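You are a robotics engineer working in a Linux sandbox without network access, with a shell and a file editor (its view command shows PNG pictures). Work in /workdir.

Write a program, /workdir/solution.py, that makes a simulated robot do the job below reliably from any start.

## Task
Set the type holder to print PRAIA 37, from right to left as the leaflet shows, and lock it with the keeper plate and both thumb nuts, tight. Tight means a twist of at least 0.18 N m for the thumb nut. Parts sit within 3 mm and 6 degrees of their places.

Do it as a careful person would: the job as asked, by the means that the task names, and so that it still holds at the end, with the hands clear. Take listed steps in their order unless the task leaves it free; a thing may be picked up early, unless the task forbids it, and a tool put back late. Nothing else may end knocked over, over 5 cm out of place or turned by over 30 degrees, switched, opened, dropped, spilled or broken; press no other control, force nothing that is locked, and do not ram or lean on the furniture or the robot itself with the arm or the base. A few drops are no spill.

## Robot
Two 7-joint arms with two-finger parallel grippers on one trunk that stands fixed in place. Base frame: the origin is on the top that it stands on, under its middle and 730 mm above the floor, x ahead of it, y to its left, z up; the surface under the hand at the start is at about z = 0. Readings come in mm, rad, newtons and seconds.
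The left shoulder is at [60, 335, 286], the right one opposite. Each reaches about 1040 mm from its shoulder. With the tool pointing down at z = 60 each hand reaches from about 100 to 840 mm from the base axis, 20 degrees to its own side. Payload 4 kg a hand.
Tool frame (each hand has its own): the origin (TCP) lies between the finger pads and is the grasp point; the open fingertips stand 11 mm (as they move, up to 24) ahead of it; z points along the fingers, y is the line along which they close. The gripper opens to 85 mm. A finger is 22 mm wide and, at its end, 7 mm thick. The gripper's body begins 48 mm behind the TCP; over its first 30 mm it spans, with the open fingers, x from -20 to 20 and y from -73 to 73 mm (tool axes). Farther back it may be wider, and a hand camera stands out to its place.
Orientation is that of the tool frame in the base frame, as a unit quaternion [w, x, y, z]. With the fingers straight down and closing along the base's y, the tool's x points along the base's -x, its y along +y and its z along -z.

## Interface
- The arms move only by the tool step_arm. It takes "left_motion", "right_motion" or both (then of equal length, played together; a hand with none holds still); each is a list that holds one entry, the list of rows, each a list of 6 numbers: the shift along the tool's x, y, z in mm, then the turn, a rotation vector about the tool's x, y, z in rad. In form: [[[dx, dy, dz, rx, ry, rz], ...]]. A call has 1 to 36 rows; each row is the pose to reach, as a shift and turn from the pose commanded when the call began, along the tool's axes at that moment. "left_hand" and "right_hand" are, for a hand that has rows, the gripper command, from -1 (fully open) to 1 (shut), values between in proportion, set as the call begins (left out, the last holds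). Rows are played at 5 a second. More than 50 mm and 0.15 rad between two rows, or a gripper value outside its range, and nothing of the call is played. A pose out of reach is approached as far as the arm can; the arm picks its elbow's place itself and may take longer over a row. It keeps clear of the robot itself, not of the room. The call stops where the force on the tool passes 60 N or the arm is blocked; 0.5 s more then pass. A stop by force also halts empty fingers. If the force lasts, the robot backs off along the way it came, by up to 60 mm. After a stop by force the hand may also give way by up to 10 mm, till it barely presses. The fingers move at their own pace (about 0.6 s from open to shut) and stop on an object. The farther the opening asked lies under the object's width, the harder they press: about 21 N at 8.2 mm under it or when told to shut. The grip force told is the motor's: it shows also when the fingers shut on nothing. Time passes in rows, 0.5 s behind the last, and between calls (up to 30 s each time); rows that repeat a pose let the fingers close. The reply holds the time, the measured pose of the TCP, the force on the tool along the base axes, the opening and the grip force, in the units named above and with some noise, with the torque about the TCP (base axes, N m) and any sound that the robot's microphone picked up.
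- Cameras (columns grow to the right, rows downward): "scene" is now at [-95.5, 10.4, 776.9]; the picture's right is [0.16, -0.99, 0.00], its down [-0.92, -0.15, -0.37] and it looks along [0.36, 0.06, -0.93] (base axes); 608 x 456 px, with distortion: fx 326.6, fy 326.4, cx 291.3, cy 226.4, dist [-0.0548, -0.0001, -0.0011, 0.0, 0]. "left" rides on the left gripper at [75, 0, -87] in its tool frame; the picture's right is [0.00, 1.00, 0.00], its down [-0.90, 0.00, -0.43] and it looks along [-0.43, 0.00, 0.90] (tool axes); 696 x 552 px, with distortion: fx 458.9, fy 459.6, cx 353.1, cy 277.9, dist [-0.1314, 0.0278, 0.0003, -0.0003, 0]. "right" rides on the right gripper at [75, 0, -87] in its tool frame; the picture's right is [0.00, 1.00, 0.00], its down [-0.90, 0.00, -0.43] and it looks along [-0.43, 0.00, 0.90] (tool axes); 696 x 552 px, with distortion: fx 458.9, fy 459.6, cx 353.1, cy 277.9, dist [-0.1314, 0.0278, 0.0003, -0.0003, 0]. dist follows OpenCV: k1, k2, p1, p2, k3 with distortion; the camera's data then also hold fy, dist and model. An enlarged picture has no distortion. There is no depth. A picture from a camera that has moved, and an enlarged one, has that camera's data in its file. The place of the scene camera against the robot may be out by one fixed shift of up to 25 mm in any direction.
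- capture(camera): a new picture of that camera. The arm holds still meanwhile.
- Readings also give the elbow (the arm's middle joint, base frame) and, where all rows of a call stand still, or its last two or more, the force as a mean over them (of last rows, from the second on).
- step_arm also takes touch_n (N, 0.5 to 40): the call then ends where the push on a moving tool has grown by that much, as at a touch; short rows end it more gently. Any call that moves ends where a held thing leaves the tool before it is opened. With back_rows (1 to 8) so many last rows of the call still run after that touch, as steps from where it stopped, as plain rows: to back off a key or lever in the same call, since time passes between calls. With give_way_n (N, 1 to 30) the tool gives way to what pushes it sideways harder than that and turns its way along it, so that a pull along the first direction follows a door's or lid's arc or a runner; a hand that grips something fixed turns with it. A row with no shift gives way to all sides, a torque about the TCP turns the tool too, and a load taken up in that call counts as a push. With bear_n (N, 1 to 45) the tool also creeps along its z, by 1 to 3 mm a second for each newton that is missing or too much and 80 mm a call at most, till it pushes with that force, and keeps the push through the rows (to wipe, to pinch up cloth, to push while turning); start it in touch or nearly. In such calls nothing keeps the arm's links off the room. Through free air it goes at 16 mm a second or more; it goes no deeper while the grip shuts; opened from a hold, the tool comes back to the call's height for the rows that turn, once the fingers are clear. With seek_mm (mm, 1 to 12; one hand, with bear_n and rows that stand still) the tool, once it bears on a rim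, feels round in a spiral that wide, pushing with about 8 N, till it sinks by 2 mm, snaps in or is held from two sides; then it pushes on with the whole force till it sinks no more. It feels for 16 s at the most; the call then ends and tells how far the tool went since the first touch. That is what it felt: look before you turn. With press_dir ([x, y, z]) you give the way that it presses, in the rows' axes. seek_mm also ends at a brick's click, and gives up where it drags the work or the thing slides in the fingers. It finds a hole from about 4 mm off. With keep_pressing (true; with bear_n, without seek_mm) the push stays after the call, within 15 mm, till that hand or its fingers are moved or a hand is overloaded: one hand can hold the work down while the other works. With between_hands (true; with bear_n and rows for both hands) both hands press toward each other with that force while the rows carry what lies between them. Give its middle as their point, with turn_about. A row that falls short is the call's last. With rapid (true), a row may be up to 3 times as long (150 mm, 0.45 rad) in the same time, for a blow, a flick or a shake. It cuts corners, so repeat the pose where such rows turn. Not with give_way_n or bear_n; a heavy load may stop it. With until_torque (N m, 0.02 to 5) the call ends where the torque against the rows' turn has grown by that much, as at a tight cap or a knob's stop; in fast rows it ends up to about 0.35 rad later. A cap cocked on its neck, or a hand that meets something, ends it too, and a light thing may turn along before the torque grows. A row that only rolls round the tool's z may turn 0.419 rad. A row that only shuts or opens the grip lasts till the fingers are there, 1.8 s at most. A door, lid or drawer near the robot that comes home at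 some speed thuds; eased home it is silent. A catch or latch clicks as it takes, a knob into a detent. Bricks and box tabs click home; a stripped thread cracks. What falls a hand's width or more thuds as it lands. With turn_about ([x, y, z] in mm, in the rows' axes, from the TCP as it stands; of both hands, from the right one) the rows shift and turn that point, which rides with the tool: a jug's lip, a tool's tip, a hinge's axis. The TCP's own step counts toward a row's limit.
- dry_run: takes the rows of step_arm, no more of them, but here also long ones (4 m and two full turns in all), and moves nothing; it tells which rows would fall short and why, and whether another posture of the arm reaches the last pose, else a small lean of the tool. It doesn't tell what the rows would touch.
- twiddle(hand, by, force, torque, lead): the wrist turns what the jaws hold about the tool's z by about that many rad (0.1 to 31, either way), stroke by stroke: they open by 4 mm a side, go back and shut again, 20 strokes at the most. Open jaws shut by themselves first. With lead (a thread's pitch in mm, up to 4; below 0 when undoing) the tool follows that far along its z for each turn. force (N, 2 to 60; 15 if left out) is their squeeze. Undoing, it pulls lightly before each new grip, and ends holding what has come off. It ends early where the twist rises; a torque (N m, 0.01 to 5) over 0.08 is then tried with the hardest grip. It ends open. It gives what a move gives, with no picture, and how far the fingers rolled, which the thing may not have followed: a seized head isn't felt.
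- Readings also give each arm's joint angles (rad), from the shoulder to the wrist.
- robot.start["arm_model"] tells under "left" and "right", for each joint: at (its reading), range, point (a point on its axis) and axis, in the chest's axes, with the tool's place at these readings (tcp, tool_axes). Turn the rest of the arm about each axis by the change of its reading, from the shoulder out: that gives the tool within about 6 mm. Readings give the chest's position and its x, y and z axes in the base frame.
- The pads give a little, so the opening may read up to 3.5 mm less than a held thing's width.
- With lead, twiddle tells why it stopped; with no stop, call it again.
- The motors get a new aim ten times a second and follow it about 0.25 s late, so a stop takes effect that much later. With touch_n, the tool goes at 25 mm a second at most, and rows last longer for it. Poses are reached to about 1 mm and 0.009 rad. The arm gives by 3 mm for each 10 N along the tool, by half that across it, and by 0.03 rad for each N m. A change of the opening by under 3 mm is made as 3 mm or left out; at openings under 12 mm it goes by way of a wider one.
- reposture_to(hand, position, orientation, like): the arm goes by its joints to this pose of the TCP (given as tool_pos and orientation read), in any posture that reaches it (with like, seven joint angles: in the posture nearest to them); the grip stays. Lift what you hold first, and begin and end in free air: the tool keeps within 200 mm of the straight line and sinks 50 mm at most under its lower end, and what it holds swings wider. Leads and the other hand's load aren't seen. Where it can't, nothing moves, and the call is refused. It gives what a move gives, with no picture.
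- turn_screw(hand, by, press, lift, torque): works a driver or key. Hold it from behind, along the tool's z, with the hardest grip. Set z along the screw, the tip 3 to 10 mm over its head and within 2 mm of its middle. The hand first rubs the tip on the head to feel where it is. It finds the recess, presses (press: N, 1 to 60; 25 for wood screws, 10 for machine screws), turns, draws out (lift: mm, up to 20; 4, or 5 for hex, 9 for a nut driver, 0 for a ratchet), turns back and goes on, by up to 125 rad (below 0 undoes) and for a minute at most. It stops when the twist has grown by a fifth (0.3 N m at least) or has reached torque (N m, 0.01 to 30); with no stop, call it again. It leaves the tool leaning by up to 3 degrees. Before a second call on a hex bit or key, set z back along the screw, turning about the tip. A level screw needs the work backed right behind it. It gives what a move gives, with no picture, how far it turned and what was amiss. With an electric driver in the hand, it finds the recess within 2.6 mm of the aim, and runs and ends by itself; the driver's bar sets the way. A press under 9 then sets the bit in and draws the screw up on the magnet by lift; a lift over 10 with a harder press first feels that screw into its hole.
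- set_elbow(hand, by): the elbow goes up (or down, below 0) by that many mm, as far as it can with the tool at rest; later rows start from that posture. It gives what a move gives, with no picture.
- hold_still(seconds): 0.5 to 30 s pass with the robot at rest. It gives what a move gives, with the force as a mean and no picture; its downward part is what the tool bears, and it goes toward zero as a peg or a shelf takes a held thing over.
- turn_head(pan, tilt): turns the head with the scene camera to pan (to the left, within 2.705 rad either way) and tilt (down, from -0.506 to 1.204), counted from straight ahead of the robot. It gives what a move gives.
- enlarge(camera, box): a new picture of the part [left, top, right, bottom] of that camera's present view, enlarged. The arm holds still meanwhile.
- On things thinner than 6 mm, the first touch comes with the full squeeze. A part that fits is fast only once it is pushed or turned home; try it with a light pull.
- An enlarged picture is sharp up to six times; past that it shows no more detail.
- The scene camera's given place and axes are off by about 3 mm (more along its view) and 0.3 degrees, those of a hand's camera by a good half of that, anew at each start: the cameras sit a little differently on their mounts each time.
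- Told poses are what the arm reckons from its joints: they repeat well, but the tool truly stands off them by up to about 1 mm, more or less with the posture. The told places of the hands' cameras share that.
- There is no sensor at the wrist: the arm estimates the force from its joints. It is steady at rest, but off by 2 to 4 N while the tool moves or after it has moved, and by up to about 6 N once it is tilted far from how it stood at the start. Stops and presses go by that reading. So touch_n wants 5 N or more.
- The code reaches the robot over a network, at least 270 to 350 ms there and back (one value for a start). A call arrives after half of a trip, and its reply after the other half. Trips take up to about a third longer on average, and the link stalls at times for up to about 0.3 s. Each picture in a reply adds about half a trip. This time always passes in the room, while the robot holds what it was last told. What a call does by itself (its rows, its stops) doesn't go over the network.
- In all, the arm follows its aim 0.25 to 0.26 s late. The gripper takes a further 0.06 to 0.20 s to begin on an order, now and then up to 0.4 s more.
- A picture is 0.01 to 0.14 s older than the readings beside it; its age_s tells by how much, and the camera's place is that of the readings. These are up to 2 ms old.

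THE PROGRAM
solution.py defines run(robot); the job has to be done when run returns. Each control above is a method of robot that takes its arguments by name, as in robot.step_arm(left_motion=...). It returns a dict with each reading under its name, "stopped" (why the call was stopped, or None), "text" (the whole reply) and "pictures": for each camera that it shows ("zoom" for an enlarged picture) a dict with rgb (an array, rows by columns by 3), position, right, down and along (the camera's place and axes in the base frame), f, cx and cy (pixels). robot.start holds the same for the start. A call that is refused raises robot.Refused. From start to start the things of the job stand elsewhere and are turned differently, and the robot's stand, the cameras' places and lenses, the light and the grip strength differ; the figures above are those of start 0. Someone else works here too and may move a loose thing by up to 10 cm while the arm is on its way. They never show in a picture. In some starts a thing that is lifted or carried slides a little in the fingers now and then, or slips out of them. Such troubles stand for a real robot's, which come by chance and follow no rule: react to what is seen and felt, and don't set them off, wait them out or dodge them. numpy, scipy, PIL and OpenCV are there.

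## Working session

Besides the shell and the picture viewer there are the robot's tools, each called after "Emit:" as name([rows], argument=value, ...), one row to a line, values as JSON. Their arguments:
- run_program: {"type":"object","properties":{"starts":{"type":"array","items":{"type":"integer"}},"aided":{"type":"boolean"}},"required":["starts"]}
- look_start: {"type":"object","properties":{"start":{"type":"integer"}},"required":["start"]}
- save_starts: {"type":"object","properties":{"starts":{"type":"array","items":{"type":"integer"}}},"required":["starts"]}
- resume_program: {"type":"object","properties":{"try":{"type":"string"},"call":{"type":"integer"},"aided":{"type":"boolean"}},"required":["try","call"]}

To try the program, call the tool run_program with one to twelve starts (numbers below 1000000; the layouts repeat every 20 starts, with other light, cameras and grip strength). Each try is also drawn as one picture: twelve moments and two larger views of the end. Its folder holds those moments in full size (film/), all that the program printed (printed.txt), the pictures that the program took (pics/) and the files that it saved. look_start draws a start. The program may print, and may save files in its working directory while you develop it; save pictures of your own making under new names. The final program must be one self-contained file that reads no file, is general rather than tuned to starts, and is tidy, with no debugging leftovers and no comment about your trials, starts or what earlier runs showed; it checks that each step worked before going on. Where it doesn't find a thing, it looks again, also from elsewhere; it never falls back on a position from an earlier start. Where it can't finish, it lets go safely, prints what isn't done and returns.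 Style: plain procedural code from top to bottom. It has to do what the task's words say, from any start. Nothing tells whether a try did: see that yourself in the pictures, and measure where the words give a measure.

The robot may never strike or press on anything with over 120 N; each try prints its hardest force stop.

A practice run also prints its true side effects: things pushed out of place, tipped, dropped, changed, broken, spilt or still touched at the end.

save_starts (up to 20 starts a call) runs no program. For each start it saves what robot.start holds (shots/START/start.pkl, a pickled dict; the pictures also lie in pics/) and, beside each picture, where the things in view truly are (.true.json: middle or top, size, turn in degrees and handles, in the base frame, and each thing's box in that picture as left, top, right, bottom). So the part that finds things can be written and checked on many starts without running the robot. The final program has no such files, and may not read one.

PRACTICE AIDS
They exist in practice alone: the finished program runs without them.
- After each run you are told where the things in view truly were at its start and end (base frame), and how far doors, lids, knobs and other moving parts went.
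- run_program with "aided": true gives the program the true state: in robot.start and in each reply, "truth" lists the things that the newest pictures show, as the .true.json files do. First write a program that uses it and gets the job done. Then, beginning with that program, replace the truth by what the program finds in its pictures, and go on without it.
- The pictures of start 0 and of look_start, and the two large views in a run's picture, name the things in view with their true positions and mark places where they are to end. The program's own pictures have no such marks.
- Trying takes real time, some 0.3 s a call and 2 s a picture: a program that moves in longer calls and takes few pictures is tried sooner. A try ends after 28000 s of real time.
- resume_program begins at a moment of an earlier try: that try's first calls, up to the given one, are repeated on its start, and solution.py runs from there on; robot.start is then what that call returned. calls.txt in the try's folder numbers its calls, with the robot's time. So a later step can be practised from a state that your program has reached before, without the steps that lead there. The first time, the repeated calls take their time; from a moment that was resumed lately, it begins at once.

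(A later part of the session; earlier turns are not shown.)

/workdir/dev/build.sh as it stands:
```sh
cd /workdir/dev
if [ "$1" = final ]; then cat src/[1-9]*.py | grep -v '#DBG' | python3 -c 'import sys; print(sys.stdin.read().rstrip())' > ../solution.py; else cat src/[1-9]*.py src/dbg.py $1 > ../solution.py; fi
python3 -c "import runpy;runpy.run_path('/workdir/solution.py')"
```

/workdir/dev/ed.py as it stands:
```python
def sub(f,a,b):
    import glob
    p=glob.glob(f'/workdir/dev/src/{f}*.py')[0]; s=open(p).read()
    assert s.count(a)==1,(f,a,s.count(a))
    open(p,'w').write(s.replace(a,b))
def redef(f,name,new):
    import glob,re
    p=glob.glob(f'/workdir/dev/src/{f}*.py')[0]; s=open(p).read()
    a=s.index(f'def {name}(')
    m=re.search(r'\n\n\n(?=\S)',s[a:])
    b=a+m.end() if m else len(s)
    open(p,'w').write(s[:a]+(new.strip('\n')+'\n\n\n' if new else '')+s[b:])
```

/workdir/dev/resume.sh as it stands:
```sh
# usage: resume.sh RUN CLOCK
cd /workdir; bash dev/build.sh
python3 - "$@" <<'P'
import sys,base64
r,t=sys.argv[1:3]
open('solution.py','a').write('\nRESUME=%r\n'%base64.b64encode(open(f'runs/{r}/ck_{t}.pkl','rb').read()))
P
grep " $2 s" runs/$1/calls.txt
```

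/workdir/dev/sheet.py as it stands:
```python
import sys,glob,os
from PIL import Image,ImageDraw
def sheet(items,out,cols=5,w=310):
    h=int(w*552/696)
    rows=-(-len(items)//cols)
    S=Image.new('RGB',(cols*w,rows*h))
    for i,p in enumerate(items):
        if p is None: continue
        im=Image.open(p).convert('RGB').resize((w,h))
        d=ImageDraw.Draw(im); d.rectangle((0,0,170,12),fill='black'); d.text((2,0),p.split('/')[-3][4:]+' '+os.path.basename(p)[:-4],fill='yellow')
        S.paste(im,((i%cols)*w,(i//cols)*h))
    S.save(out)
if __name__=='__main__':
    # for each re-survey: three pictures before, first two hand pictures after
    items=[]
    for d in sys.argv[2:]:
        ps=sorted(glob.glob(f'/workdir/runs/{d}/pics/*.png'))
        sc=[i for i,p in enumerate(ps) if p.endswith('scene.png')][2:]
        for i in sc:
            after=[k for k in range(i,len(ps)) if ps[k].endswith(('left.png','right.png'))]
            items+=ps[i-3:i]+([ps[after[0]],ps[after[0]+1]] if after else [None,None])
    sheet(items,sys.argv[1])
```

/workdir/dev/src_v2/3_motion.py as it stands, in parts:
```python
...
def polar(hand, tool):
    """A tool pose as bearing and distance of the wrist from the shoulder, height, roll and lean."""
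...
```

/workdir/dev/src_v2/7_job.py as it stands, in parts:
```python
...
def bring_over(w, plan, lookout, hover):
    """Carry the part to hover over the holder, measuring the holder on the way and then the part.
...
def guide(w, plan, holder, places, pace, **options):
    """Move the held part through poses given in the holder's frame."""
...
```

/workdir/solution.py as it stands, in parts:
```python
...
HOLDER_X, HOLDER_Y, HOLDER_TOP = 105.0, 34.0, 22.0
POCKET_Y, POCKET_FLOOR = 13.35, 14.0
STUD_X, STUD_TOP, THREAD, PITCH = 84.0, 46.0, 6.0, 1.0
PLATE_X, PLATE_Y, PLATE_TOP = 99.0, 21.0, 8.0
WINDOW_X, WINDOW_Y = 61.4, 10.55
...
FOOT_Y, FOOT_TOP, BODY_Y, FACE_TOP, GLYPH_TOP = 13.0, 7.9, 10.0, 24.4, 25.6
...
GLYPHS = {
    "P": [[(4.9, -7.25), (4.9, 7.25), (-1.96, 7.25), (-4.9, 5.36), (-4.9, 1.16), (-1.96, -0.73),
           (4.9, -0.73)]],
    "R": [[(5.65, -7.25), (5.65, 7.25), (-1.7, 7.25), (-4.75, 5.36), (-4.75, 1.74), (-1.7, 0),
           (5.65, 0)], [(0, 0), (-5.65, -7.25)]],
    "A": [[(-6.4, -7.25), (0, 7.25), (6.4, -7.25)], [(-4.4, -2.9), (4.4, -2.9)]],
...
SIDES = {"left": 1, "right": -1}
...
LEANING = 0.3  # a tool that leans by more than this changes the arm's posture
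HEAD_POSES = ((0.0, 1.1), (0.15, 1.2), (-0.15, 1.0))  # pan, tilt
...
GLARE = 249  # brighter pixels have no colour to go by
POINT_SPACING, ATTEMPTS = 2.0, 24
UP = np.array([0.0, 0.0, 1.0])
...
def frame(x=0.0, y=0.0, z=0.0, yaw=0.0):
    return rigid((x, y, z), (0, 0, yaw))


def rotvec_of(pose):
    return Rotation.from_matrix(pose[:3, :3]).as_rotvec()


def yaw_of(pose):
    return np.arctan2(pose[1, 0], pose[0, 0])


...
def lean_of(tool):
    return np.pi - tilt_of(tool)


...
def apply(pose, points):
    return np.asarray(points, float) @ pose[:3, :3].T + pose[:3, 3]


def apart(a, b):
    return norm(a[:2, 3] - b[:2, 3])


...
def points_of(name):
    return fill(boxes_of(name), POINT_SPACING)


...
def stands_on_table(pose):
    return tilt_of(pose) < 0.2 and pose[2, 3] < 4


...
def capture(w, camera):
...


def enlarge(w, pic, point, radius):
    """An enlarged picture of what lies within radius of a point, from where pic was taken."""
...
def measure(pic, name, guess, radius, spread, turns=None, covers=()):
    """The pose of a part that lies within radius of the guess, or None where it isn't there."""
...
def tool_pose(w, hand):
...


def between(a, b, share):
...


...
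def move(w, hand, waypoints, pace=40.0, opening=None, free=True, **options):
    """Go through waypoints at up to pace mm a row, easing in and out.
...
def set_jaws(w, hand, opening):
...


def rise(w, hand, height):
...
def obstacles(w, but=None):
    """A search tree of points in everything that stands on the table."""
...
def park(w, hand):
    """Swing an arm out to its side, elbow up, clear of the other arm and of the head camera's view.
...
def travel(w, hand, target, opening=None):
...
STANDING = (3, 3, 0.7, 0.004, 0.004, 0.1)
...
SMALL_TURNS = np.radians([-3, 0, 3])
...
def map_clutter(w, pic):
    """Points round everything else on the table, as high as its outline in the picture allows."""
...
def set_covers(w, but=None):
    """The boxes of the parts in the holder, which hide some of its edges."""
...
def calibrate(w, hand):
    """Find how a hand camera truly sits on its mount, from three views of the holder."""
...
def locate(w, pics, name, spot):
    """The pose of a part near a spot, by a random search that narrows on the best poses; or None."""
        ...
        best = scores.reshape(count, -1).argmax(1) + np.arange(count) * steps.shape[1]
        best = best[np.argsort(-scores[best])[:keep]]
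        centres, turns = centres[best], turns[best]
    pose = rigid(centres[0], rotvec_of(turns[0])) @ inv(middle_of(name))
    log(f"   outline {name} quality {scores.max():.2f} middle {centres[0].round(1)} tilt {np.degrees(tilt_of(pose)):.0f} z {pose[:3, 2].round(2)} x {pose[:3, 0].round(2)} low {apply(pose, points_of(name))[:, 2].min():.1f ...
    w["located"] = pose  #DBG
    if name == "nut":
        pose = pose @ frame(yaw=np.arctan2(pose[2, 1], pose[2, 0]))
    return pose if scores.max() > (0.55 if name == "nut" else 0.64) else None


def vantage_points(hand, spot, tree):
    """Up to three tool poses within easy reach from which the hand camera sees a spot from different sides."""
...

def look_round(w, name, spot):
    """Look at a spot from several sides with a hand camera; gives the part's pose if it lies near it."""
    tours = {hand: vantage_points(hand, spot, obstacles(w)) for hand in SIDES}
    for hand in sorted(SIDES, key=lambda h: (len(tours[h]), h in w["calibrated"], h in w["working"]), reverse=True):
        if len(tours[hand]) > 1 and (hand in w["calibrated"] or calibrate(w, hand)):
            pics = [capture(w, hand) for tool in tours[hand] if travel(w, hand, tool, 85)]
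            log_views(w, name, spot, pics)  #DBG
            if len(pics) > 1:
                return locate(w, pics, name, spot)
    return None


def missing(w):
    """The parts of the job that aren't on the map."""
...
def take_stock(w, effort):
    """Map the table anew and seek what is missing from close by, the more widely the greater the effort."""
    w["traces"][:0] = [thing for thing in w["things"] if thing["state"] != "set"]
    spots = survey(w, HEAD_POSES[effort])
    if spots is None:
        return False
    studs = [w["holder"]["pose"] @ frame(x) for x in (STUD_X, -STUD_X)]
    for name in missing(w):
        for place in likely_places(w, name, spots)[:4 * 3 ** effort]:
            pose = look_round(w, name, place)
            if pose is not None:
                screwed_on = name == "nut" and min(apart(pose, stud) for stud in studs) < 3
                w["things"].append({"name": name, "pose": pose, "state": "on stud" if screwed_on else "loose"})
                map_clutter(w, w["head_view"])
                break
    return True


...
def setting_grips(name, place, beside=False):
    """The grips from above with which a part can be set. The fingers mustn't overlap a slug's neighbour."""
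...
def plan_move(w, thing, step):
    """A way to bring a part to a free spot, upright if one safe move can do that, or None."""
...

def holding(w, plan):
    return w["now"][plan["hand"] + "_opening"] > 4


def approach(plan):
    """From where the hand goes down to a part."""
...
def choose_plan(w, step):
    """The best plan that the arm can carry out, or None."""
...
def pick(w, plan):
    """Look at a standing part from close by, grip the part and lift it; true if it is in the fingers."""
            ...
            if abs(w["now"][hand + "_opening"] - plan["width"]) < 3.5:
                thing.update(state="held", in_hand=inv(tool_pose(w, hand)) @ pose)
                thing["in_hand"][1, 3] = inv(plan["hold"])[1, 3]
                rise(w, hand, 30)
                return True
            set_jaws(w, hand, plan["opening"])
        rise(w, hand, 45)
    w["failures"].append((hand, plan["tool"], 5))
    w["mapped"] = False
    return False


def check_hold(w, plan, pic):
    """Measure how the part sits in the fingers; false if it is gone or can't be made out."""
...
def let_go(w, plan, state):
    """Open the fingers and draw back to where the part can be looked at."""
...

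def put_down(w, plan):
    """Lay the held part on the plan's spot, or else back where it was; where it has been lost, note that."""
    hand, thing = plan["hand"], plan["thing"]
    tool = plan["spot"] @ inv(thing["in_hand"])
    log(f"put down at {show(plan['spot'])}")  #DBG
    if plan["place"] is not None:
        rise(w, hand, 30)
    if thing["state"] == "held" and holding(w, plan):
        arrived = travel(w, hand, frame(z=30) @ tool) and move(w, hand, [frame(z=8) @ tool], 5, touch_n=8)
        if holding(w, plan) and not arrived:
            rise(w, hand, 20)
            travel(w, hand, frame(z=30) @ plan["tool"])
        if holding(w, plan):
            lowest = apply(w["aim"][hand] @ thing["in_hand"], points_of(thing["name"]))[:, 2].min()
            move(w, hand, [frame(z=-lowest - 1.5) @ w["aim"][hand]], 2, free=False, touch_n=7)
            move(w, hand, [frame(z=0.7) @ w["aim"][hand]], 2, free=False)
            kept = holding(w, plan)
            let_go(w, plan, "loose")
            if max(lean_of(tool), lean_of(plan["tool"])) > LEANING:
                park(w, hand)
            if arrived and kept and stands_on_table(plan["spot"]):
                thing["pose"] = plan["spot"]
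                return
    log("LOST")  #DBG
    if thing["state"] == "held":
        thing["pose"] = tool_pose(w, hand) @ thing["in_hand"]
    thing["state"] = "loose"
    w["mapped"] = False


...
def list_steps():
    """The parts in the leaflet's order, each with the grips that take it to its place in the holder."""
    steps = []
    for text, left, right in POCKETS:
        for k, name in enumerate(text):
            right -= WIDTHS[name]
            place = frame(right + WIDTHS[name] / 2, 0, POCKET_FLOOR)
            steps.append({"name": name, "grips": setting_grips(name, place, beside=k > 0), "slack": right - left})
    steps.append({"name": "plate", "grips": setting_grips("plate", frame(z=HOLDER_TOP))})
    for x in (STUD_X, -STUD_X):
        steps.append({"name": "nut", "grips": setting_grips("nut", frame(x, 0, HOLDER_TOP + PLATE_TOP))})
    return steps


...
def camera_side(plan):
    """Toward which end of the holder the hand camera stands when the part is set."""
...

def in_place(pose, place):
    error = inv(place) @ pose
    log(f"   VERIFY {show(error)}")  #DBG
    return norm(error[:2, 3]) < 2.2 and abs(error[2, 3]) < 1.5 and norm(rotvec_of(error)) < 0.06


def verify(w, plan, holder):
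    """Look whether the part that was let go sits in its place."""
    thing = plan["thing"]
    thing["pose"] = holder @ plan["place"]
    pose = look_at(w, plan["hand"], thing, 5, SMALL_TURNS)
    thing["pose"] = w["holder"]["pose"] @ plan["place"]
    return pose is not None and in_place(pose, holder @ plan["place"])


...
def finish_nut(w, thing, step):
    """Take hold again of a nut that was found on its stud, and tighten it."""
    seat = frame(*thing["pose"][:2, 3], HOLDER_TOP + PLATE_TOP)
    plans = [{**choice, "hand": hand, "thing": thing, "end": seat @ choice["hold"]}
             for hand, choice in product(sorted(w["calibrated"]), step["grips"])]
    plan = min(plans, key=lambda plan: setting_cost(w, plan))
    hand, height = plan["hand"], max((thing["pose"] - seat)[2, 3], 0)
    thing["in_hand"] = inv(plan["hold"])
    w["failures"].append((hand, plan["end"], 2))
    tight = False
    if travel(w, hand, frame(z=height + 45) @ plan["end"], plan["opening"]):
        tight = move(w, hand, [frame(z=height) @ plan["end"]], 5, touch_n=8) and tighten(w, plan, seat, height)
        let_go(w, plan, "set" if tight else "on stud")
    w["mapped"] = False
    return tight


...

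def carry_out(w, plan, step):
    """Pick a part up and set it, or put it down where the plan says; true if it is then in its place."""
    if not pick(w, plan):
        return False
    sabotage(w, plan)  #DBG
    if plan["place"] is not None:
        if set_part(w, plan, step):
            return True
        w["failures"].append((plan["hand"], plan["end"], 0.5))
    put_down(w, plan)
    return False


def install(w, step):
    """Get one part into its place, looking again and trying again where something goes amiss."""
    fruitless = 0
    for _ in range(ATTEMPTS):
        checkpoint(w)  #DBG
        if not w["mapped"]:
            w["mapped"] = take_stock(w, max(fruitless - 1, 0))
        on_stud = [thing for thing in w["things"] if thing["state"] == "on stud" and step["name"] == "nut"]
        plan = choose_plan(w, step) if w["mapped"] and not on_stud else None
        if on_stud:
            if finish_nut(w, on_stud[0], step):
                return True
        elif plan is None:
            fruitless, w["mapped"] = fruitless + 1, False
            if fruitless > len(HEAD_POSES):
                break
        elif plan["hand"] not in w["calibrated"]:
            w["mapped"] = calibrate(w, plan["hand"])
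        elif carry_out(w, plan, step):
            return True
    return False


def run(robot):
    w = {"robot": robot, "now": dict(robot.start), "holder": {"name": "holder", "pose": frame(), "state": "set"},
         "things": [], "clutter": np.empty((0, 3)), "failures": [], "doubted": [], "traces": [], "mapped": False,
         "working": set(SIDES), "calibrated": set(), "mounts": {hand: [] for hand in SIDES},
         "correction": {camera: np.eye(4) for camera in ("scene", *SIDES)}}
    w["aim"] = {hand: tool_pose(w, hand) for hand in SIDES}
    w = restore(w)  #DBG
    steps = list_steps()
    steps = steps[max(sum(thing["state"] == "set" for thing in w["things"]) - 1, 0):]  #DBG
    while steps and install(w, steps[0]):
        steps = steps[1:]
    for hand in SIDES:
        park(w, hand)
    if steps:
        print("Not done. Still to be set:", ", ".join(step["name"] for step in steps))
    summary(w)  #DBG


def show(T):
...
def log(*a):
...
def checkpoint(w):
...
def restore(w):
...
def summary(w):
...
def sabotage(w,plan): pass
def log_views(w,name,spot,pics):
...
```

```bash
cd /workdir && python3 - <<'E'
import sys
sys.path.insert(0,'/workdir/dev')
from ed import *
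redef('5_','look_round','''
def look_round(w, spot):
    """Pictures of a spot from several sides, taken one by one by the hand that gets round it best."""
    tours = {hand: vantage_points(hand, spot, obstacles(w)) for hand in SIDES}
    for hand in sorted(SIDES, key=lambda h: (len(tours[h]), h in w["calibrated"], h in w["working"]), reverse=True):
        if len(tours[hand]) > 1 and (hand in w["calibrated"] or calibrate(w, hand)):
            yield from (capture(w, hand) for tool in tours[hand] if travel(w, hand, tool, 85))
            return


def part_at(w, step):
    """The part that is on the map as set in a step's place, or None."""
    place = w["holder"]["pose"] @ step["place"]
    return next((thing for thing in w["things"] if thing["state"] == "set" and thing["name"] == step["name"]
                 and apart(thing["pose"], place) < 8), None)


def steps_left(w):
    return [step for step in list_steps() if part_at(w, step) is None]


def in_place(pose, place):
    if pose is None:
        return False
    error = inv(place) @ pose
    log(f"   VERIFY {show(error)}")  #DBG
    return norm(error[:2, 3]) < 2.2 and abs(error[2, 3]) < 1.5 and norm(rotvec_of(error)) < 0.06


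def not_in_place(w, steps):
    """Those of the steps whose part a hand camera doesn't see in its place, from any side."""
    views = look_round(w, w["holder"]["pose"][:3, 3])
    while steps and (pic := next(views, None)):
        seen = measure(pic, "holder", w["holder"]["pose"], 15, STANDING, SMALL_TURNS, set_covers(w))
        holder = w["holder"]["pose"] if seen is None else seen
        close_up = enlarge(w, pic, apply(holder, (POCKET_FLOOR + FACE_TOP) * UP), WINDOW_X + 10)
        poses = [measure(pic if step["name"] == "plate" else close_up, step["name"], holder @ step["place"], 5,
                         STANDING, SMALL_TURNS, set_covers(w, part_at(w, step))) for step in steps]
        steps = [step for step, pose in zip(steps, poses) if not in_place(pose, holder @ step["place"])]
        log("CHECK not seen:", [step["name"] for step in steps])  #DBG
    return steps
''')
sub('5_','''    if spots is None:
        return False
    studs =''','''    if spots is None:
        return False
    w["checked"], step = False, steps_left(w)[0]
    if step["name"] != "nut" and step["name"] in missing(w) and not not_in_place(w, [step]):
        w["things"].append({"name": step["name"], "pose": w["holder"]["pose"] @ step["place"], "state": "set"})
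        map_clutter(w, w["head_view"])
    studs =''')
sub('5_','''            pose = look_round(w, name, place)
''','''            pics = list(look_round(w, place))
            log_views(w, name, place, pics)  #DBG
            pose = locate(w, pics, name, place) if len(pics) > 1 else None
''')
sub('5_','''    """Map the table anew and seek what is missing from close by, the more widely the greater the effort."""
''','''    """Map the table anew and seek what is missing from close by, the more widely the greater the effort.

    The part that is due next may have fallen into its place.
    """
''')
sub('5_','''(0.55 if name == "nut" else 0.64)''','''{"nut": 0.55, "plate": 0.5}.get(name, 0.64)''')

redef('6_','holding','''
def holding(w, plan):
    """Whether the part is still in the fingers. Over the holder they can also close on something else."""
    return w["now"][plan["hand"] + "_opening"] > (4 if plan["place"] is None else plan["width"] - 4)
''')
redef('6_','put_down','''
def lower(w, plan):
    """Carry the held part down to the plan's spot, or else back to where it was; true if it is on the spot."""
    hand, thing = plan["hand"], plan["thing"]
    tool = plan["spot"] @ inv(thing["in_hand"])
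    log(f"put down at {show(plan['spot'])}")  #DBG
    if plan["place"] is not None:
        rise(w, hand, 30)
    arrived = (holding(w, plan) and travel(w, hand, frame(z=30) @ tool)
               and move(w, hand, [frame(z=8) @ tool], 5, touch_n=8))
    if holding(w, plan) and not arrived:
        rise(w, hand, 20)
        travel(w, hand, frame(z=30) @ plan["tool"])
    if holding(w, plan):
        lowest = apply(w["aim"][hand] @ thing["in_hand"], points_of(thing["name"]))[:, 2].min()
        move(w, hand, [frame(z=-lowest - 1.5) @ w["aim"][hand]], 2, free=False, touch_n=7)
        move(w, hand, [frame(z=0.7) @ w["aim"][hand]], 2, free=False)
    return arrived and holding(w, plan)


def put_down(w, plan):
    """Lay a part on the table and let go; unless it then stands as planned, the map is out of date."""
    hand, thing = plan["hand"], plan["thing"]
    arrived = thing["state"] == "held" and holding(w, plan) and lower(w, plan)
    if thing["state"] == "held":
        let_go(w, plan, "loose")
    if max(lean_of(plan["tool"]), lean_of(plan["end"])) > LEANING:
        park(w, hand)
    thing["state"] = "loose"
    if arrived and stands_on_table(plan["spot"]):
        thing["pose"] = plan["spot"]
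    else:
        log("LOST")  #DBG
        w["mapped"] = False
''')
redef('7_','in_place','')
sub('7_','''    return pose is not None and in_place(pose, holder @ plan["place"])''','''    return in_place(pose, holder @ plan["place"])''')
sub('7_','''            steps.append({"name": name, "grips": setting_grips(name, place, beside=k > 0), "slack": right - left})
    steps.append({"name": "plate", "grips": setting_grips("plate", frame(z=HOLDER_TOP))})
    for x in (STUD_X, -STUD_X):
        steps.append({"name": "nut", "grips": setting_grips("nut", frame(x, 0, HOLDER_TOP + PLATE_TOP))})
    return steps
''','''            steps.append({"name": name, "place": place, "grips": setting_grips(name, place, beside=k > 0),
                          "slack": right - left})
    seats = [frame(x, 0, HOLDER_TOP + PLATE_TOP) for x in (STUD_X, -STUD_X)]
    for name, place in zip(("plate", "nut", "nut"), [frame(z=HOLDER_TOP), *seats]):
        steps.append({"name": name, "place": place, "grips": setting_grips(name, place)})
    return steps
''')
sub('7_','''    tight = False
    if travel(w, hand, frame(z=height + 45)''','''    if travel(w, hand, frame(z=height + 45)''')
sub('7_','''    w["mapped"] = False
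    return tight


def set_part''','''    w["mapped"] = False


def set_part''')
redef('7_','carry_out','''
def carry_out(w, plan, step):
    """Pick a part up and set it, or put it down where the plan says."""
    if not pick(w, plan):
        return
    sabotage(w, plan)  #DBG
    if plan["place"] is None:
        put_down(w, plan)
    elif not set_part(w, plan, step):
        w["failures"].append((plan["hand"], plan["end"], 0.5))
        put_down(w, plan)


def check_line(w):
    """Look whether the slugs that were set still stand in their places; any other has to be set anew."""
    slugs = [step for step in list_steps() if step["name"] in GLYPHS and part_at(w, step)]
    for step in not_in_place(w, slugs):
        part_at(w, step)["state"], w["mapped"] = "loose", False
    w["checked"] = True


def advance(w, step):
    """Do the next thing that brings a step's part nearer to its place; false if no way is found."""
    on_stud = [thing for thing in w["things"] if thing["state"] == "on stud" and step["name"] == "nut"]
    plan = None if on_stud else choose_plan(w, step)
    if on_stud:
        finish_nut(w, on_stud[0], step)
    elif plan is None:
        return False
    elif plan["hand"] not in w["calibrated"]:
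        w["mapped"] = calibrate(w, plan["hand"])
    elif plan["place"] is not None and step["name"] != "nut" and not w["checked"]:
        check_line(w)
    else:
        carry_out(w, plan, step)
    return True


def is_due(w, step):
    return next(iter(steps_left(w)), None) is step
''')
redef('7_','install','''
def install(w, step):
    """Work on a step, looking again and trying again where something goes amiss; true once another is due."""
    fruitless = 0
    if step["name"] == "plate":
        w["checked"] = False
    for _ in range(ATTEMPTS):
        checkpoint(w)  #DBG
        if not w["mapped"]:
            w["mapped"] = take_stock(w, max(fruitless - 1, 0))
        if is_due(w, step) and not (w["mapped"] and advance(w, step)):
            fruitless, w["mapped"] = fruitless + 1, False
        if not is_due(w, step) or fruitless > len(HEAD_POSES):
            break
    return not is_due(w, step)
''')
redef('7_','run','''
def run(robot):
    w = {"robot": robot, "now": dict(robot.start), "holder": {"name": "holder", "pose": frame(), "state": "set"},
         "things": [], "clutter": np.empty((0, 3)), "failures": [], "doubted": [], "traces": [],
         "mapped": False, "checked": False, "working": set(SIDES), "calibrated": set(),
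         "mounts": {hand: [] for hand in SIDES}, "correction": {camera: np.eye(4) for camera in ("scene", *SIDES)}}
    w["aim"] = {hand: tool_pose(w, hand) for hand in SIDES}
    w = restore(w)  #DBG
    for _ in range(ATTEMPTS):
        if not (steps_left(w) and install(w, steps_left(w)[0])):
            break
    for hand in SIDES:
        park(w, hand)
    if steps_left(w):
        print("Not done. Still to be set:", ", ".join(step["name"] for step in steps_left(w)))
    summary(w)  #DBG
''')
sub('1_','POINT_SPACING, ATTEMPTS = 2.0, 24','POINT_SPACING, ATTEMPTS = 2.0, 32')
E
bash dev/build.sh final && python3 /tmp/unused.py | cut -c1-150 && awk 'length>120' solution.py; bash dev/resume.sh 031_start237 375.2; grep -n "plausible\|def locate" -A0 solution.py; sed -n '/^def finish_nut/,/^def set_part/p' solution.py
```

```text
unused top ['run']
wireframe shadows ['lower']
[(823, '    footprint = seen(other & (pic["rgb"][..., 1] < GLARE - 10), 0).astype(np.uint8)'), (824, '    footprint |= cv2.dilate(cv2.erode(footprint,
triple blanks 0 trailing ws 0
216 375.2 s step_arm
1031:def plausible(w, pic, name):
--
1067:def locate(w, pics, name, spot):
--
1069:    masks = [plausible(w, pic, name) for pic in pics]
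def finish_nut(w, thing, step):
    """Take hold again of a nut that was found on its stud, and tighten it."""
    seat = frame(*thing["pose"][:2, 3], HOLDER_TOP + PLATE_TOP)
    plans = [{**choice, "hand": hand, "thing": thing, "end": seat @ choice["hold"]}
             for hand, choice in product(sorted(w["calibrated"]), step["grips"])]
    plan = min(plans, key=lambda plan: setting_cost(w, plan))
    hand, height = plan["hand"], max((thing["pose"] - seat)[2, 3], 0)
    thing["in_hand"] = inv(plan["hold"])
    w["failures"].append((hand, plan["end"], 2))
    if travel(w, hand, frame(z=height + 45) @ plan["end"], plan["opening"]):
        tight = move(w, hand, [frame(z=height) @ plan["end"]], 5, touch_n=8) and tighten(w, plan, seat, height)
        let_go(w, plan, "set" if tight else "on stud")
    w["mapped"] = False


def set_part(w, plan, step):
```

```bash
cd /workdir && sed -i 's/^def lower(w, plan)/def carry_down(w, plan)/; s/and lower(w, plan)/and carry_down(w, plan)/' dev/src/6_grasp.py && bash dev/resume.sh 031_start237 375.2
```

```text
216 375.2 s step_arm
```

Emit:
resume_program(try="031_start237", call=216)

```text
start 237: the program ran to its end; ended at 907 s after 89 calls; force stops 0; side effects: none; picture: runs/032_start237/film.png
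truly, at the start (base frame, mm): type holder middle [425.0, 122.0, 23.0], turned -88.0 degrees; letter p slug middle [338.0, 362.0, 12.0], turned 20.0 degrees; letter r slug middle [130.0, 89.0, 12.0], turned 82.0 degrees; letter a slug middle [205.0, 245.0, 12.0], turned -146.0 degrees; letter i slug middle [448.0, -36.0, 12.0], turned -130.0 degrees; letter a slug middle [278.0, 243.0, 12.0], turned 158.0 degrees; figure three slug middle [189.0, 129.0, 12.0], turned -139.0 degrees; figure seven slug middle [198.0, 85.0, 12.0], turned -83.0 degrees; keeper plate middle [294.0, 112.0, 4.0], turned -87.0 degrees; thumb nut middle [363.0, -38.0, 8.0], turned -150.0 degrees; thumb nut middle [436.0, -117.0, 8.0], turned 100.0 degrees; foil die leaflet middle [634.0, 316.0, 133.0], turned -90.0 degrees; figure four slug middle [400.0, 265.0, 12.0], turned -90.0 degrees; heel tip middle [360.0, -318.0, 135.0], turned -90.0 degrees; heel lift middle [360.0, -318.0, 126.0], turned -90.0 degrees; heel trim middle [360.0, -318.0, 118.0], turned -90.0 degrees
truly, at the end (base frame, mm): type holder middle [425.0, 122.0, 23.0], turned -88.0 degrees; letter p slug middle [382.0, 67.0, 26.0], turned -88.0 degrees; letter r slug middle [382.0, 83.0, 26.0], turned -88.0 degrees; letter a slug middle [381.0, 100.0, 26.0], turned -88.0 degrees; letter i slug middle [380.0, 115.0, 26.0], turned -88.0 degrees; letter a slug middle [379.0, 131.0, 26.0], turned -87.0 degrees; figure three slug middle [378.0, 158.0, 26.0], turned -87.0 degrees; figure seven slug middle [378.0, 174.0, 26.0], turned -88.0 degrees; keeper plate middle [380.0, 121.0, 26.0], turned -88.0 degrees; thumb nut middle [383.0, 36.0, 38.0], turned -175.0 degrees; thumb nut middle [376.0, 204.0, 38.0], turned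 80.0 degrees; scrap tray middle [320.0, -645.0, 15.0], turned -90.0 degrees; lasted sandal middle [360.0, -408.0, 74.0], turned -90.0 degrees
set 10 picks 2 lost 0 touch 4
```

```bash
cd /workdir && cat > dev/x7.py <<'E'

def tr(w,key):
    r=w['robot'].capture(camera='scene')
    H=inv(w['holder']['pose'])
    return [(t['name'],apply(H,t['centre']).round(1).tolist(),round(t['yaw']-np.degrees(yaw_of(w['holder']['pose']))),t['tilt']) for t in (r['truth']['things'] if isinstance(r['truth'],dict) else r['truth']) if key in t['name']]
_set_plate=set_plate
def set_plate(w,plan):
    if w['drop'] is None: return _set_plate(w,plan)
    s,w['drop']=w['drop'],None
    hand,th,H,place=plan['hand'],plan['thing'],w['holder']['pose'],plan['place']
    look=H@frame(30*camera_side(plan),-50,42)@place@inv(th['in_hand']); hover=H@frame(z=32)@place@inv(th['in_hand'])
    travel(w,hand,look); move(w,hand,[between(look,hover,s)],20)
    set_jaws(w,hand,60); set_jaws(w,hand,0)
    log('DROPPED',s); w['told']=False
    return False
_stock=take_stock
def take_stock(w,hp):
    for h in SIDES: park(w,h)
    if not w['told']: log('TRUTH',tr(w,'plate')); w['told']=True
    return _stock(w,hp)
def run(robot):
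    w = restore({"robot": robot, "now": dict(robot.start),'checked':False})
    global HEAD_POSES; HEAD_POSES=HEAD_POSES[:1]
    step=list_steps()[7]; out=[]; w['told']=True
    for s in DROPS:
        w['drop']=s
        for _ in range(4):
            if len(steps_left(w))<3 or not install(w,steps_left(w)[0]): break
        ok=len(steps_left(w))==2; out.append((s,ok)); log('RESULT',s,ok)
        if not ok: break
        th=part_at(w,step); th['state']='loose'
        plan=plan_move(w,th,step); log('undo')
        if plan['hand'] not in w['calibrated']: calibrate(w,plan['hand'])
        carry_out(w,plan,step)
    print(out)
    for hand in SIDES: park(w, hand)
E
cat > dev/rx.sh <<'E'
# rx.sh RUN CLOCK XFILE 'python line'
cd /workdir; bash dev/resume.sh $1 $2; cat dev/$3 >> solution.py; echo "$4" >> solution.py
E
bash dev/rx.sh 031_start237 354.6 x7.py 'DROPS=[0.0,0.3,0.55,0.75,0.9]'
```

```text
202 354.6 s step_arm
```

Emit:
resume_program(try="031_start237", call=202, aided=true)

```text
start 237: the program ran to its end; ended at 1096 s after 410 calls; force stops 0; side effects: none; picture: runs/033_start237/film.png
truly, at the start (base frame, mm): type holder middle [425.0, 122.0, 23.0], turned -88.0 degrees; letter p slug middle [338.0, 362.0, 12.0], turned 20.0 degrees; letter r slug middle [130.0, 89.0, 12.0], turned 82.0 degrees; letter a slug middle [205.0, 245.0, 12.0], turned -146.0 degrees; letter i slug middle [448.0, -36.0, 12.0], turned -130.0 degrees; letter a slug middle [278.0, 243.0, 12.0], turned 158.0 degrees; figure three slug middle [189.0, 129.0, 12.0], turned -139.0 degrees; figure seven slug middle [198.0, 85.0, 12.0], turned -83.0 degrees; keeper plate middle [294.0, 112.0, 4.0], turned -87.0 degrees; thumb nut middle [363.0,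 -38.0, 8.0], turned -150.0 degrees; thumb nut middle [436.0, -117.0, 8.0], turned 100.0 degrees; foil die leaflet middle [634.0, 316.0, 133.0], turned -90.0 degrees; figure four slug middle [400.0, 265.0, 12.0], turned -90.0 degrees; heel tip middle [360.0, -318.0, 135.0], turned -90.0 degrees; heel lift middle [360.0, -318.0, 126.0], turned -90.0 degrees; heel trim middle [360.0, -318.0, 118.0], turned -90.0 degrees
truly, at the end (base frame, mm): 
[(0.0, True), (0.3, True), (0.55, True), (0.75, True), (0.9, True)]
```

```bash
cd /workdir && cat > dev/e7.sh <<'E'
grep -E "^(DROPPED|TRUTH|RESULT|outline|pick|undo|LOST|CHECK)|STOP" /workdir/runs/$1/log.txt | grep -v "twist at the wrist\|\[7\].*changed by as" | sed -E 's/ +> //; s/ F \[[^]]*\]//; s/ g [0-9.]+ j7 [-0-9.]+//; s/polar.*//; s/the force on the tool changed by as much.*/TOUCH/; s/the held thing left.*/LEFT/; s/, /,/g; s/^ +//; s/keeper plate//' | cut -c1-${2:-130}
E
bash dev/e7.sh 033_start237; grep -A16 -m1 "CHECK" -B18 runs/033_start237/log.txt | grep "measure\|VERIFY" | cut -c1-130 | head -16
```

```text
CHECK not seen: []
pick plate right cost 0.49 width 42.0 flaw 0.00 direct True 
DROPPED 0.0
LOST
TRUTH [('',[-32.9,-56.3,4.0],1,0)]
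pick plate right cost 2.21 width 10.45 flaw 1.55 direct False 
t430.3 r n7 [8] at [254.3,149.5,33.3] err [0.0,0.7,-0.2] o 0.0 e 531 STOP LEFT
LOST
CHECK not seen: []
pick plate left cost 0.35 width 42.0 flaw 0.00 direct True 
RESULT 0.0 True
undo
pick plate left cost 3.60 width 42.0 flaw 1.00 direct False 
CHECK not seen: []
pick plate left cost 0.02 width 42.0 flaw 0.00 direct True 
DROPPED 0.3
LOST
TRUTH []
pick plate left cost 2.09 width 10.45 flaw 1.55 direct False 
CHECK not seen: []
pick plate left cost 0.56 width 42.0 flaw 0.00 direct True 
RESULT 0.3 True
undo
pick plate left cost 4.10 width 42.0 flaw 1.00 direct False 
CHECK not seen: []
pick plate left cost 0.85 width 42.0 flaw 0.00 direct True 
DROPPED 0.55
LOST
TRUTH []
pick plate left cost 2.12 width 10.45 flaw 1.55 direct False 
t720.0 l n6 [] at [253.3,119.4,56.5] err [-0.9,0.2,0.2] o 0.0 e 644 STOP LEFT
LOST
CHECK not seen: []
pick plate right cost 0.59 width 42.0 flaw 0.00 direct True 
RESULT 0.55 True
undo
pick plate right cost 4.13 width 42.0 flaw 1.00 direct False 
CHECK not seen: []
pick plate right cost 0.56 width 42.0 flaw 0.00 direct True 
t834.5 r n9 [] at [302.3,75.7,83.3] err [-26.1,-71.7,-4.8] o 0.0 e 606 STOP LEFT
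DROPPED 0.75
LOST
TRUTH [('',[76.2,-99.1,4.0],-1,180)]
CHECK not seen: []
pick plate left cost 1.01 width 42.0 flaw 0.00 direct True 
RESULT 0.75 True
undo
pick plate left cost 4.59 width 42.0 flaw 1.00 direct False 
CHECK not seen: []
pick plate left cost 1.35 width 42.0 flaw 0.00 direct True 
DROPPED 0.9
LOST
TRUTH [('',[2.0,-57.8,4.0],0,180)]
pick plate left cost 2.09 width 10.45 flaw 1.55 direct False 
CHECK not seen: []
pick plate right cost 1.08 width 42.0 flaw 0.00 direct True 
RESULT 0.9 True
undo
pick plate right cost 4.62 width 42.0 flaw 1.00 direct False 
   measure holder: holder score 0.63 share 0.94 [379.39 119.60 -0.01 | -0.0 -0.1 -87.40] from guess [-0.01 -0.25 -0.01 | -0.0 -0.1
   measure P: P score 0.83 share 0.92 [382.18 66.74 13.84 | -0.2 -0.1 -87.35] from guess [-0.20 0.39 -0.20 | -0.2 -0.1 0.06]
   measure R: R score 0.86 share 0.88 [381.57 82.47 13.95 | -0.1 -0.1 -87.33] from guess [-0.20 0.49 -0.07 | -0.1 0.0 0.07]
   measure A: A score 0.88 share 0.90 [380.03 99.63 14.12 | -0.0 -0.1 -87.41] from guess [-0.15 -0.27 0.12 | 0.0 -0.0 -0.01]
   measure I: I score 0.74 share 0.93 [379.46 114.63 14.63 | -0.0 -0.0 -87.64] from guess [-0.16 -0.16 0.63 | 0.0 0.0 -0.24]
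   measure A: A score 0.84 share 0.87 [379.22 130.60 14.19 | -0.0 -0.1 -87.17] from guess [-1.13 0.33 0.21 | -0.0 -0.1 0.23]
   measure 3: 3 score 0.76 share 0.82 [377.49 157.06 13.95 | -0.1 -0.0 -87.21] from guess [-0.14 -0.21 -0.00 | -0.0 0.0 0.19]
   measure 7: 7 score 0.82 share 0.91 [376.79 172.86 14.32 | -0.1 -0.1 -87.29] from guess [-0.96 -0.19 0.39 | -0.0 0.0 0.12]
   VERIFY [-0.20 0.39 -0.20 | -0.2 -0.1 0.06]
   VERIFY [-0.20 0.49 -0.07 | -0.1 0.0 0.07]
   VERIFY [-0.15 -0.27 0.12 | 0.0 -0.0 -0.01]
   VERIFY [-0.16 -0.16 0.63 | 0.0 0.0 -0.24]
   VERIFY [-1.13 0.33 0.21 | -0.0 -0.1 0.23]
   VERIFY [-0.14 -0.21 -0.00 | -0.0 0.0 0.19]
   VERIFY [-0.96 -0.19 0.39 | -0.0 0.0 0.12]
   measure plate: plate score 0.91 share 1.00 [294.22 111.35 0.07 | -0.0 -0.0 -87.16] from guess [2.07 -0.96 0.07 | -0.0 -0.0 0.23
```

```bash
cd /workdir && ls runs/033_start237/pics | grep png | tr '\n' ' ' | sed 's/.png//g' | cut -c1-2500; grep -n "measure plate\|DROPPED\|^TRUTH" runs/033_start237/log.txt | cut -c1-120 | tail -22
```

```text
243_right 244_zoom 248_right 263_scene 265_scene 266_zoom 267_zoom 268_zoom 269_zoom 270_zoom 271_zoom 277_right 291_scene 292_zoom 293_zoom 294_zoom 295_zoom 296_zoom 297_zoom 301_left 302_zoom 306_left 313_left 315_left 320_left 336_left 337_zoom 342_left 356_scene 358_scene 359_zoom 360_zoom 361_zoom 362_zoom 363_zoom 364_zoom 365_zoom 369_left 384_left 385_zoom 389_left 395_left 398_left 403_left 419_left 420_zoom 424_left 438_scene 440_scene 441_zoom 442_zoom 443_zoom 444_zoom 445_zoom 449_left 460_scene 461_zoom 462_zoom 463_zoom 464_zoom 465_zoom 466_zoom 476_right 477_zoom 481_right 488_right 490_right 495_right 511_right 512_zoom 516_right 529_scene 531_scene 532_zoom 533_zoom 534_zoom 535_zoom 536_zoom 537_zoom 541_left 542_zoom 548_left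 554_left 556_left 562_left 577_left 578_zoom 582_left 596_scene 598_scene 599_zoom 600_zoom 601_zoom 602_zoom 603_zoom 604_zoom 608_left 633_right 634_zoom 638_right 644_right 646_right 651_right 
271:TRUTH []
273:   measure plate: plate score 0.93 share 1.00 [325.40 106.46 -0.09 | 0.0 -0.0 -87.87] from guess [45.40 106.46 -0.09
280:   measure plate: plate score 0.92 share 0.99 [323.76 105.08 0.11 | 0.0 0.1 -87.62] from guess [1.31 -1.69 0.11 | 0.
294:   measure plate: plate score 0.94 share 1.00 [271.87 122.34 0.05 | -0.0 0.0 -88.32] from guess [-8.13 122.34 0.05 |
323:   measure plate: plate score 0.92 share 1.00 [270.33 120.04 0.12 | -0.0 0.0 -88.06] from guess [2.26 -1.60 0.12 | -
331:   measure plate: plate score 0.81 share 0.98 [380.27 119.96 53.39 | -0.0 -0.1 -87.50] from guess [-0.19 0.29 0.15 |
340:   measure plate: plate score 0.87 share 0.88 [378.91 119.09 22.20 | -0.1 -0.0 -87.19] from guess [0.40 -0.78 0.53 |
378:   measure plate: plate score 0.93 share 1.00 [270.21 -0.30 0.19 | -0.0 0.0 -87.34] from guess [0.31 0.20 0.19 | -0.
387:DROPPED 0.75
394:TRUTH [('keeper plate', [76.2, -99.1, 4.0], -1, 180)]
396:   measure plate: plate score 0.95 share 1.00 [285.09 39.90 -0.01 | -0.0 0.0 -88.26] from guess [5.09 39.90 -0.01 | 
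422:   measure plate: plate score 0.90 share 1.00 [284.05 38.95 0.20 | 0.0 -0.1 -88.15] from guess [0.92 -1.07 0.20 | 0.
430:   measure plate: plate score 0.80 share 0.98 [379.32 120.05 54.44 | 0.3 -0.1 -87.70] from guess [0.12 -0.29 0.21 | 
439:   measure plate: plate score 0.89 share 0.92 [380.01 120.36 22.53 | 0.0 -0.2 -87.70] from guess [0.12 0.39 0.35 | 0
477:   measure plate: plate score 0.93 share 1.00 [239.92 120.02 0.42 | 0.0 -0.0 -87.73] from guess [-0.02 -0.08 0.42 | 
486:DROPPED 0.9
493:TRUTH [('keeper plate', [2.0, -57.8, 4.0], 0, 180)]
495:   measure plate: plate score 0.93 share 1.00 [322.85 117.29 0.23 | 0.0 0.0 -88.66] from guess [42.85 117.29 0.23 | 
502:   measure plate: plate score 0.91 share 1.00 [321.68 116.13 0.43 | 0.0 -0.0 -88.48] from guess [1.13 -1.20 0.43 | 0
543:   measure plate: plate score 0.93 share 1.00 [270.01 118.55 0.09 | -0.0 -0.0 -88.65] from guess [1.45 -0.02 0.09 | 
551:   measure plate: plate score 0.80 share 0.97 [380.60 119.33 53.56 | 0.1 -0.3 -87.60] from guess [0.30 0.30 0.04 | 0
560:   measure plate: plate score 0.89 share 0.89 [380.01 118.98 22.16 | -0.0 0.0 -87.58] from guess [0.09 0.18 0.38 | -
```

```bash
cd /workdir && python3 -c "
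import sys; sys.path.insert(0,'dev')
from sheet import sheet
sheet([f'/workdir/runs/033_start237/pics/{n}.png' for n in ['516_right','548_left','495_right','562_left']],'/tmp/s.png',2,560)"; grep -c . runs/033_start237/log.txt
```

```text
578
```

View /tmp/s.png

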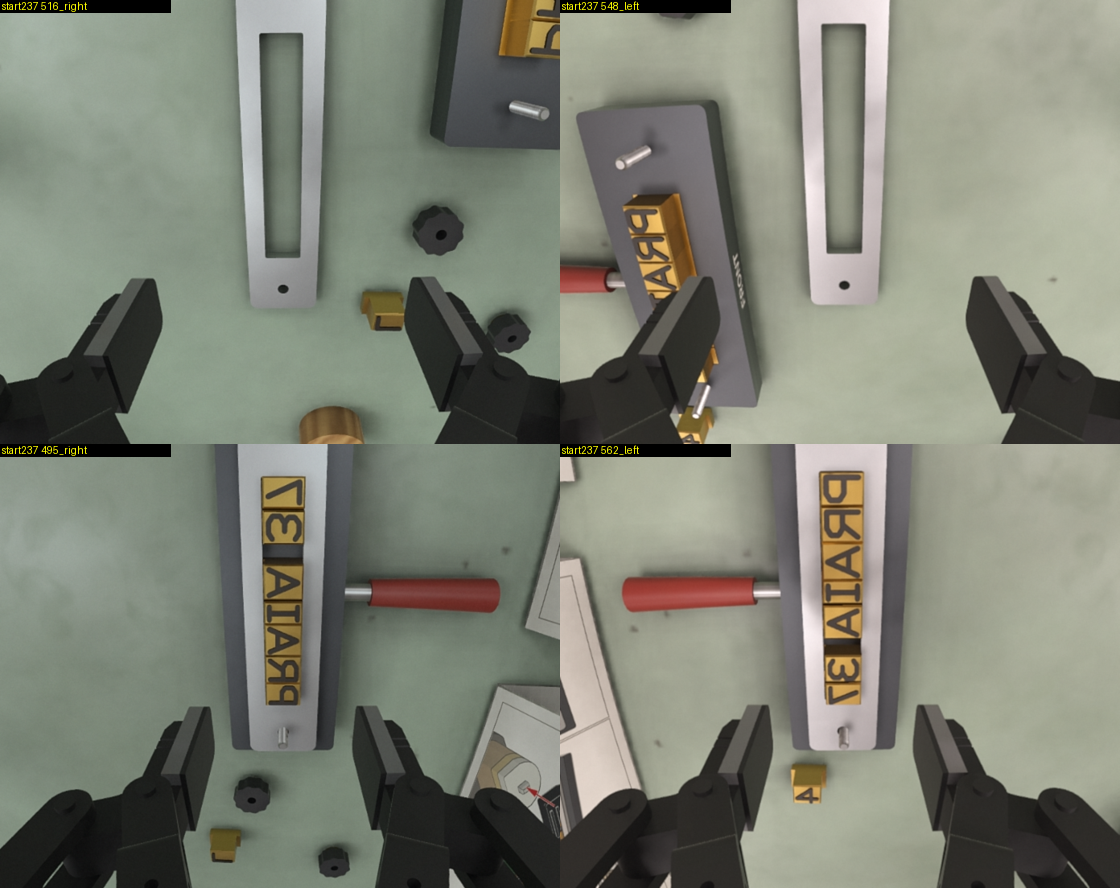

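```bash
cd /workdir && python3 - <<'E'
s=open('dev/x7.py').read()
s=s.replace("""    travel(w,hand,look); move(w,hand,[between(look,hover,s)],20)
""","""    if isinstance(s,tuple):
        H=bring_over(w,plan,frame(30*camera_side(plan),-50,42)@place,frame(z=32)@place)
        if H is None: w['drop']=s; return False
        guide(w,plan,H,[frame(s[0],s[1],max(s[2],26),s[3])@place,frame(*s)@place],2)
    else:
        travel(w,hand,look); move(w,hand,[between(look,hover,s)],20)
""")
s=s.replace("if not w['told']: log('TRUTH',tr(w,'plate'))","if not w['told']: log('TRUTH',tr(w,'plate'),[t for t in tr(w,'slug') if abs(t[1][2]-26)>1.5 and abs(t[1][1])<40])")
open('dev/x7.py','w').write(s)
E
bash dev/rx.sh 031_start237 354.6 x7.py 'DROPS=[(0,0,10,0),(5,-2,30,0),(2,-7,32,0),(1,-3,30,0.045),(8,-13,35,0.03),(-3,6,30,-0.06)]'
```

```text
202 354.6 s step_arm
```

Emit:
resume_program(try="031_start237", call=202, aided=true)

```text
start 237: the program ran to its end; ended at 1043 s after 347 calls; force stops 0; side effects: none; picture: runs/034_start237/film.png
truly, at the start (base frame, mm): type holder middle [425.0, 122.0, 23.0], turned -88.0 degrees; letter p slug middle [338.0, 362.0, 12.0], turned 20.0 degrees; letter r slug middle [130.0, 89.0, 12.0], turned 82.0 degrees; letter a slug middle [205.0, 245.0, 12.0], turned -146.0 degrees; letter i slug middle [448.0, -36.0, 12.0], turned -130.0 degrees; letter a slug middle [278.0, 243.0, 12.0], turned 158.0 degrees; figure three slug middle [189.0, 129.0, 12.0], turned -139.0 degrees; figure seven slug middle [198.0, 85.0, 12.0], turned -83.0 degrees; keeper plate middle [294.0, 112.0, 4.0], turned -87.0 degrees; thumb nut middle [363.0, -38.0, 8.0], turned -150.0 degrees; thumb nut middle [436.0, -117.0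, 8.0], turned 100.0 degrees; foil die leaflet middle [634.0, 316.0, 133.0], turned -90.0 degrees; figure four slug middle [400.0, 265.0, 12.0], turned -90.0 degrees; heel tip middle [360.0, -318.0, 135.0], turned -90.0 degrees; heel lift middle [360.0, -318.0, 126.0], turned -90.0 degrees; heel trim middle [360.0, -318.0, 118.0], turned -90.0 degrees
truly, at the end (base frame, mm): type holder middle [425.0, 122.0, 23.0], turned -88.0 degrees; letter p slug middle [382.0, 67.0, 26.0], turned -88.0 degrees; letter r slug middle [381.0, 83.0, 26.0], turned -88.0 degrees; letter a slug middle [381.0, 100.0, 26.0], turned -88.0 degrees; letter i slug middle [380.0, 115.0, 26.0], turned -88.0 degrees; letter a slug middle [379.0, 131.0, 26.0], turned -87.0 degrees; figure three slug middle [378.0, 158.0, 26.0], turned -87.0 degrees; figure seven slug middle [377.0, 174.0, 26.0], turned -87.0 degrees; keeper plate middle [376.0, 120.0, 43.0], turned -85.0 degrees; thumb nut middle [363.0, -38.0, 8.0], turned -150.0 degrees; thumb nut middle [436.0, -117.0, 8.0], turned 100.0 degrees; scrap tray middle [320.0, -645.0, 15.0], turned -90.0 degrees; lasted sandal middle [360.0, -408.0, 74.0], turned -90.0 degrees
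[((0, 0, 10, 0), True), ((5, -2, 30, 0), True), ((2, -7, 32, 0), True), ((1, -3, 30, 0.045), False)]
```

```bash
cd /workdir && bash dev/e7.sh 034_start237 | grep -v "^CHECK not seen: \[\]\|^LOST\|^undo" | head -70
```

```text
pick plate right cost 0.49 width 42.0 flaw 0.00 direct True 
DROPPED (0,0,10,0)
TRUTH [('',[-1.3,0.2,26.0],0,0)] []
RESULT (0,0,10,0) True
pick plate left cost 3.60 width 42.0 flaw 1.00 direct False 
pick plate left cost 0.16 width 42.0 flaw 0.00 direct True 
DROPPED (5,-2,30,0)
TRUTH [('',[5.2,-52.8,15.0],0,32)] []
CHECK not seen: ['plate']
CHECK not seen: ['plate']
CHECK not seen: ['plate']
pick plate right cost 5.85 width 10.45 flaw 2.05 direct False 
pick plate right cost 0.59 width 42.0 flaw 0.00 direct True 
RESULT (5,-2,30,0) True
pick plate right cost 4.13 width 42.0 flaw 1.00 direct False 
pick plate right cost 0.60 width 42.0 flaw 0.00 direct True 
DROPPED (2,-7,32,0)
TRUTH [('',[1.5,-19.7,38.0],-1,37)] []
CHECK not seen: ['plate']
CHECK not seen: ['plate']
CHECK not seen: ['plate']
pick plate right cost 6.33 width 10.45 flaw 2.05 direct False 
pick plate left cost 0.65 width 42.0 flaw 0.00 direct True 
RESULT (2,-7,32,0) True
pick plate left cost 4.09 width 42.0 flaw 1.00 direct False 
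pick plate left cost 0.65 width 42.0 flaw 0.00 direct True 
DROPPED (1,-3,30,0.045)
TRUTH [('',[0.3,-3.6,43.0],3,10)] []
CHECK not seen: ['plate']
CHECK not seen: ['plate']
CHECK not seen: ['plate']
RESULT (1,-3,30,0.045) False
```

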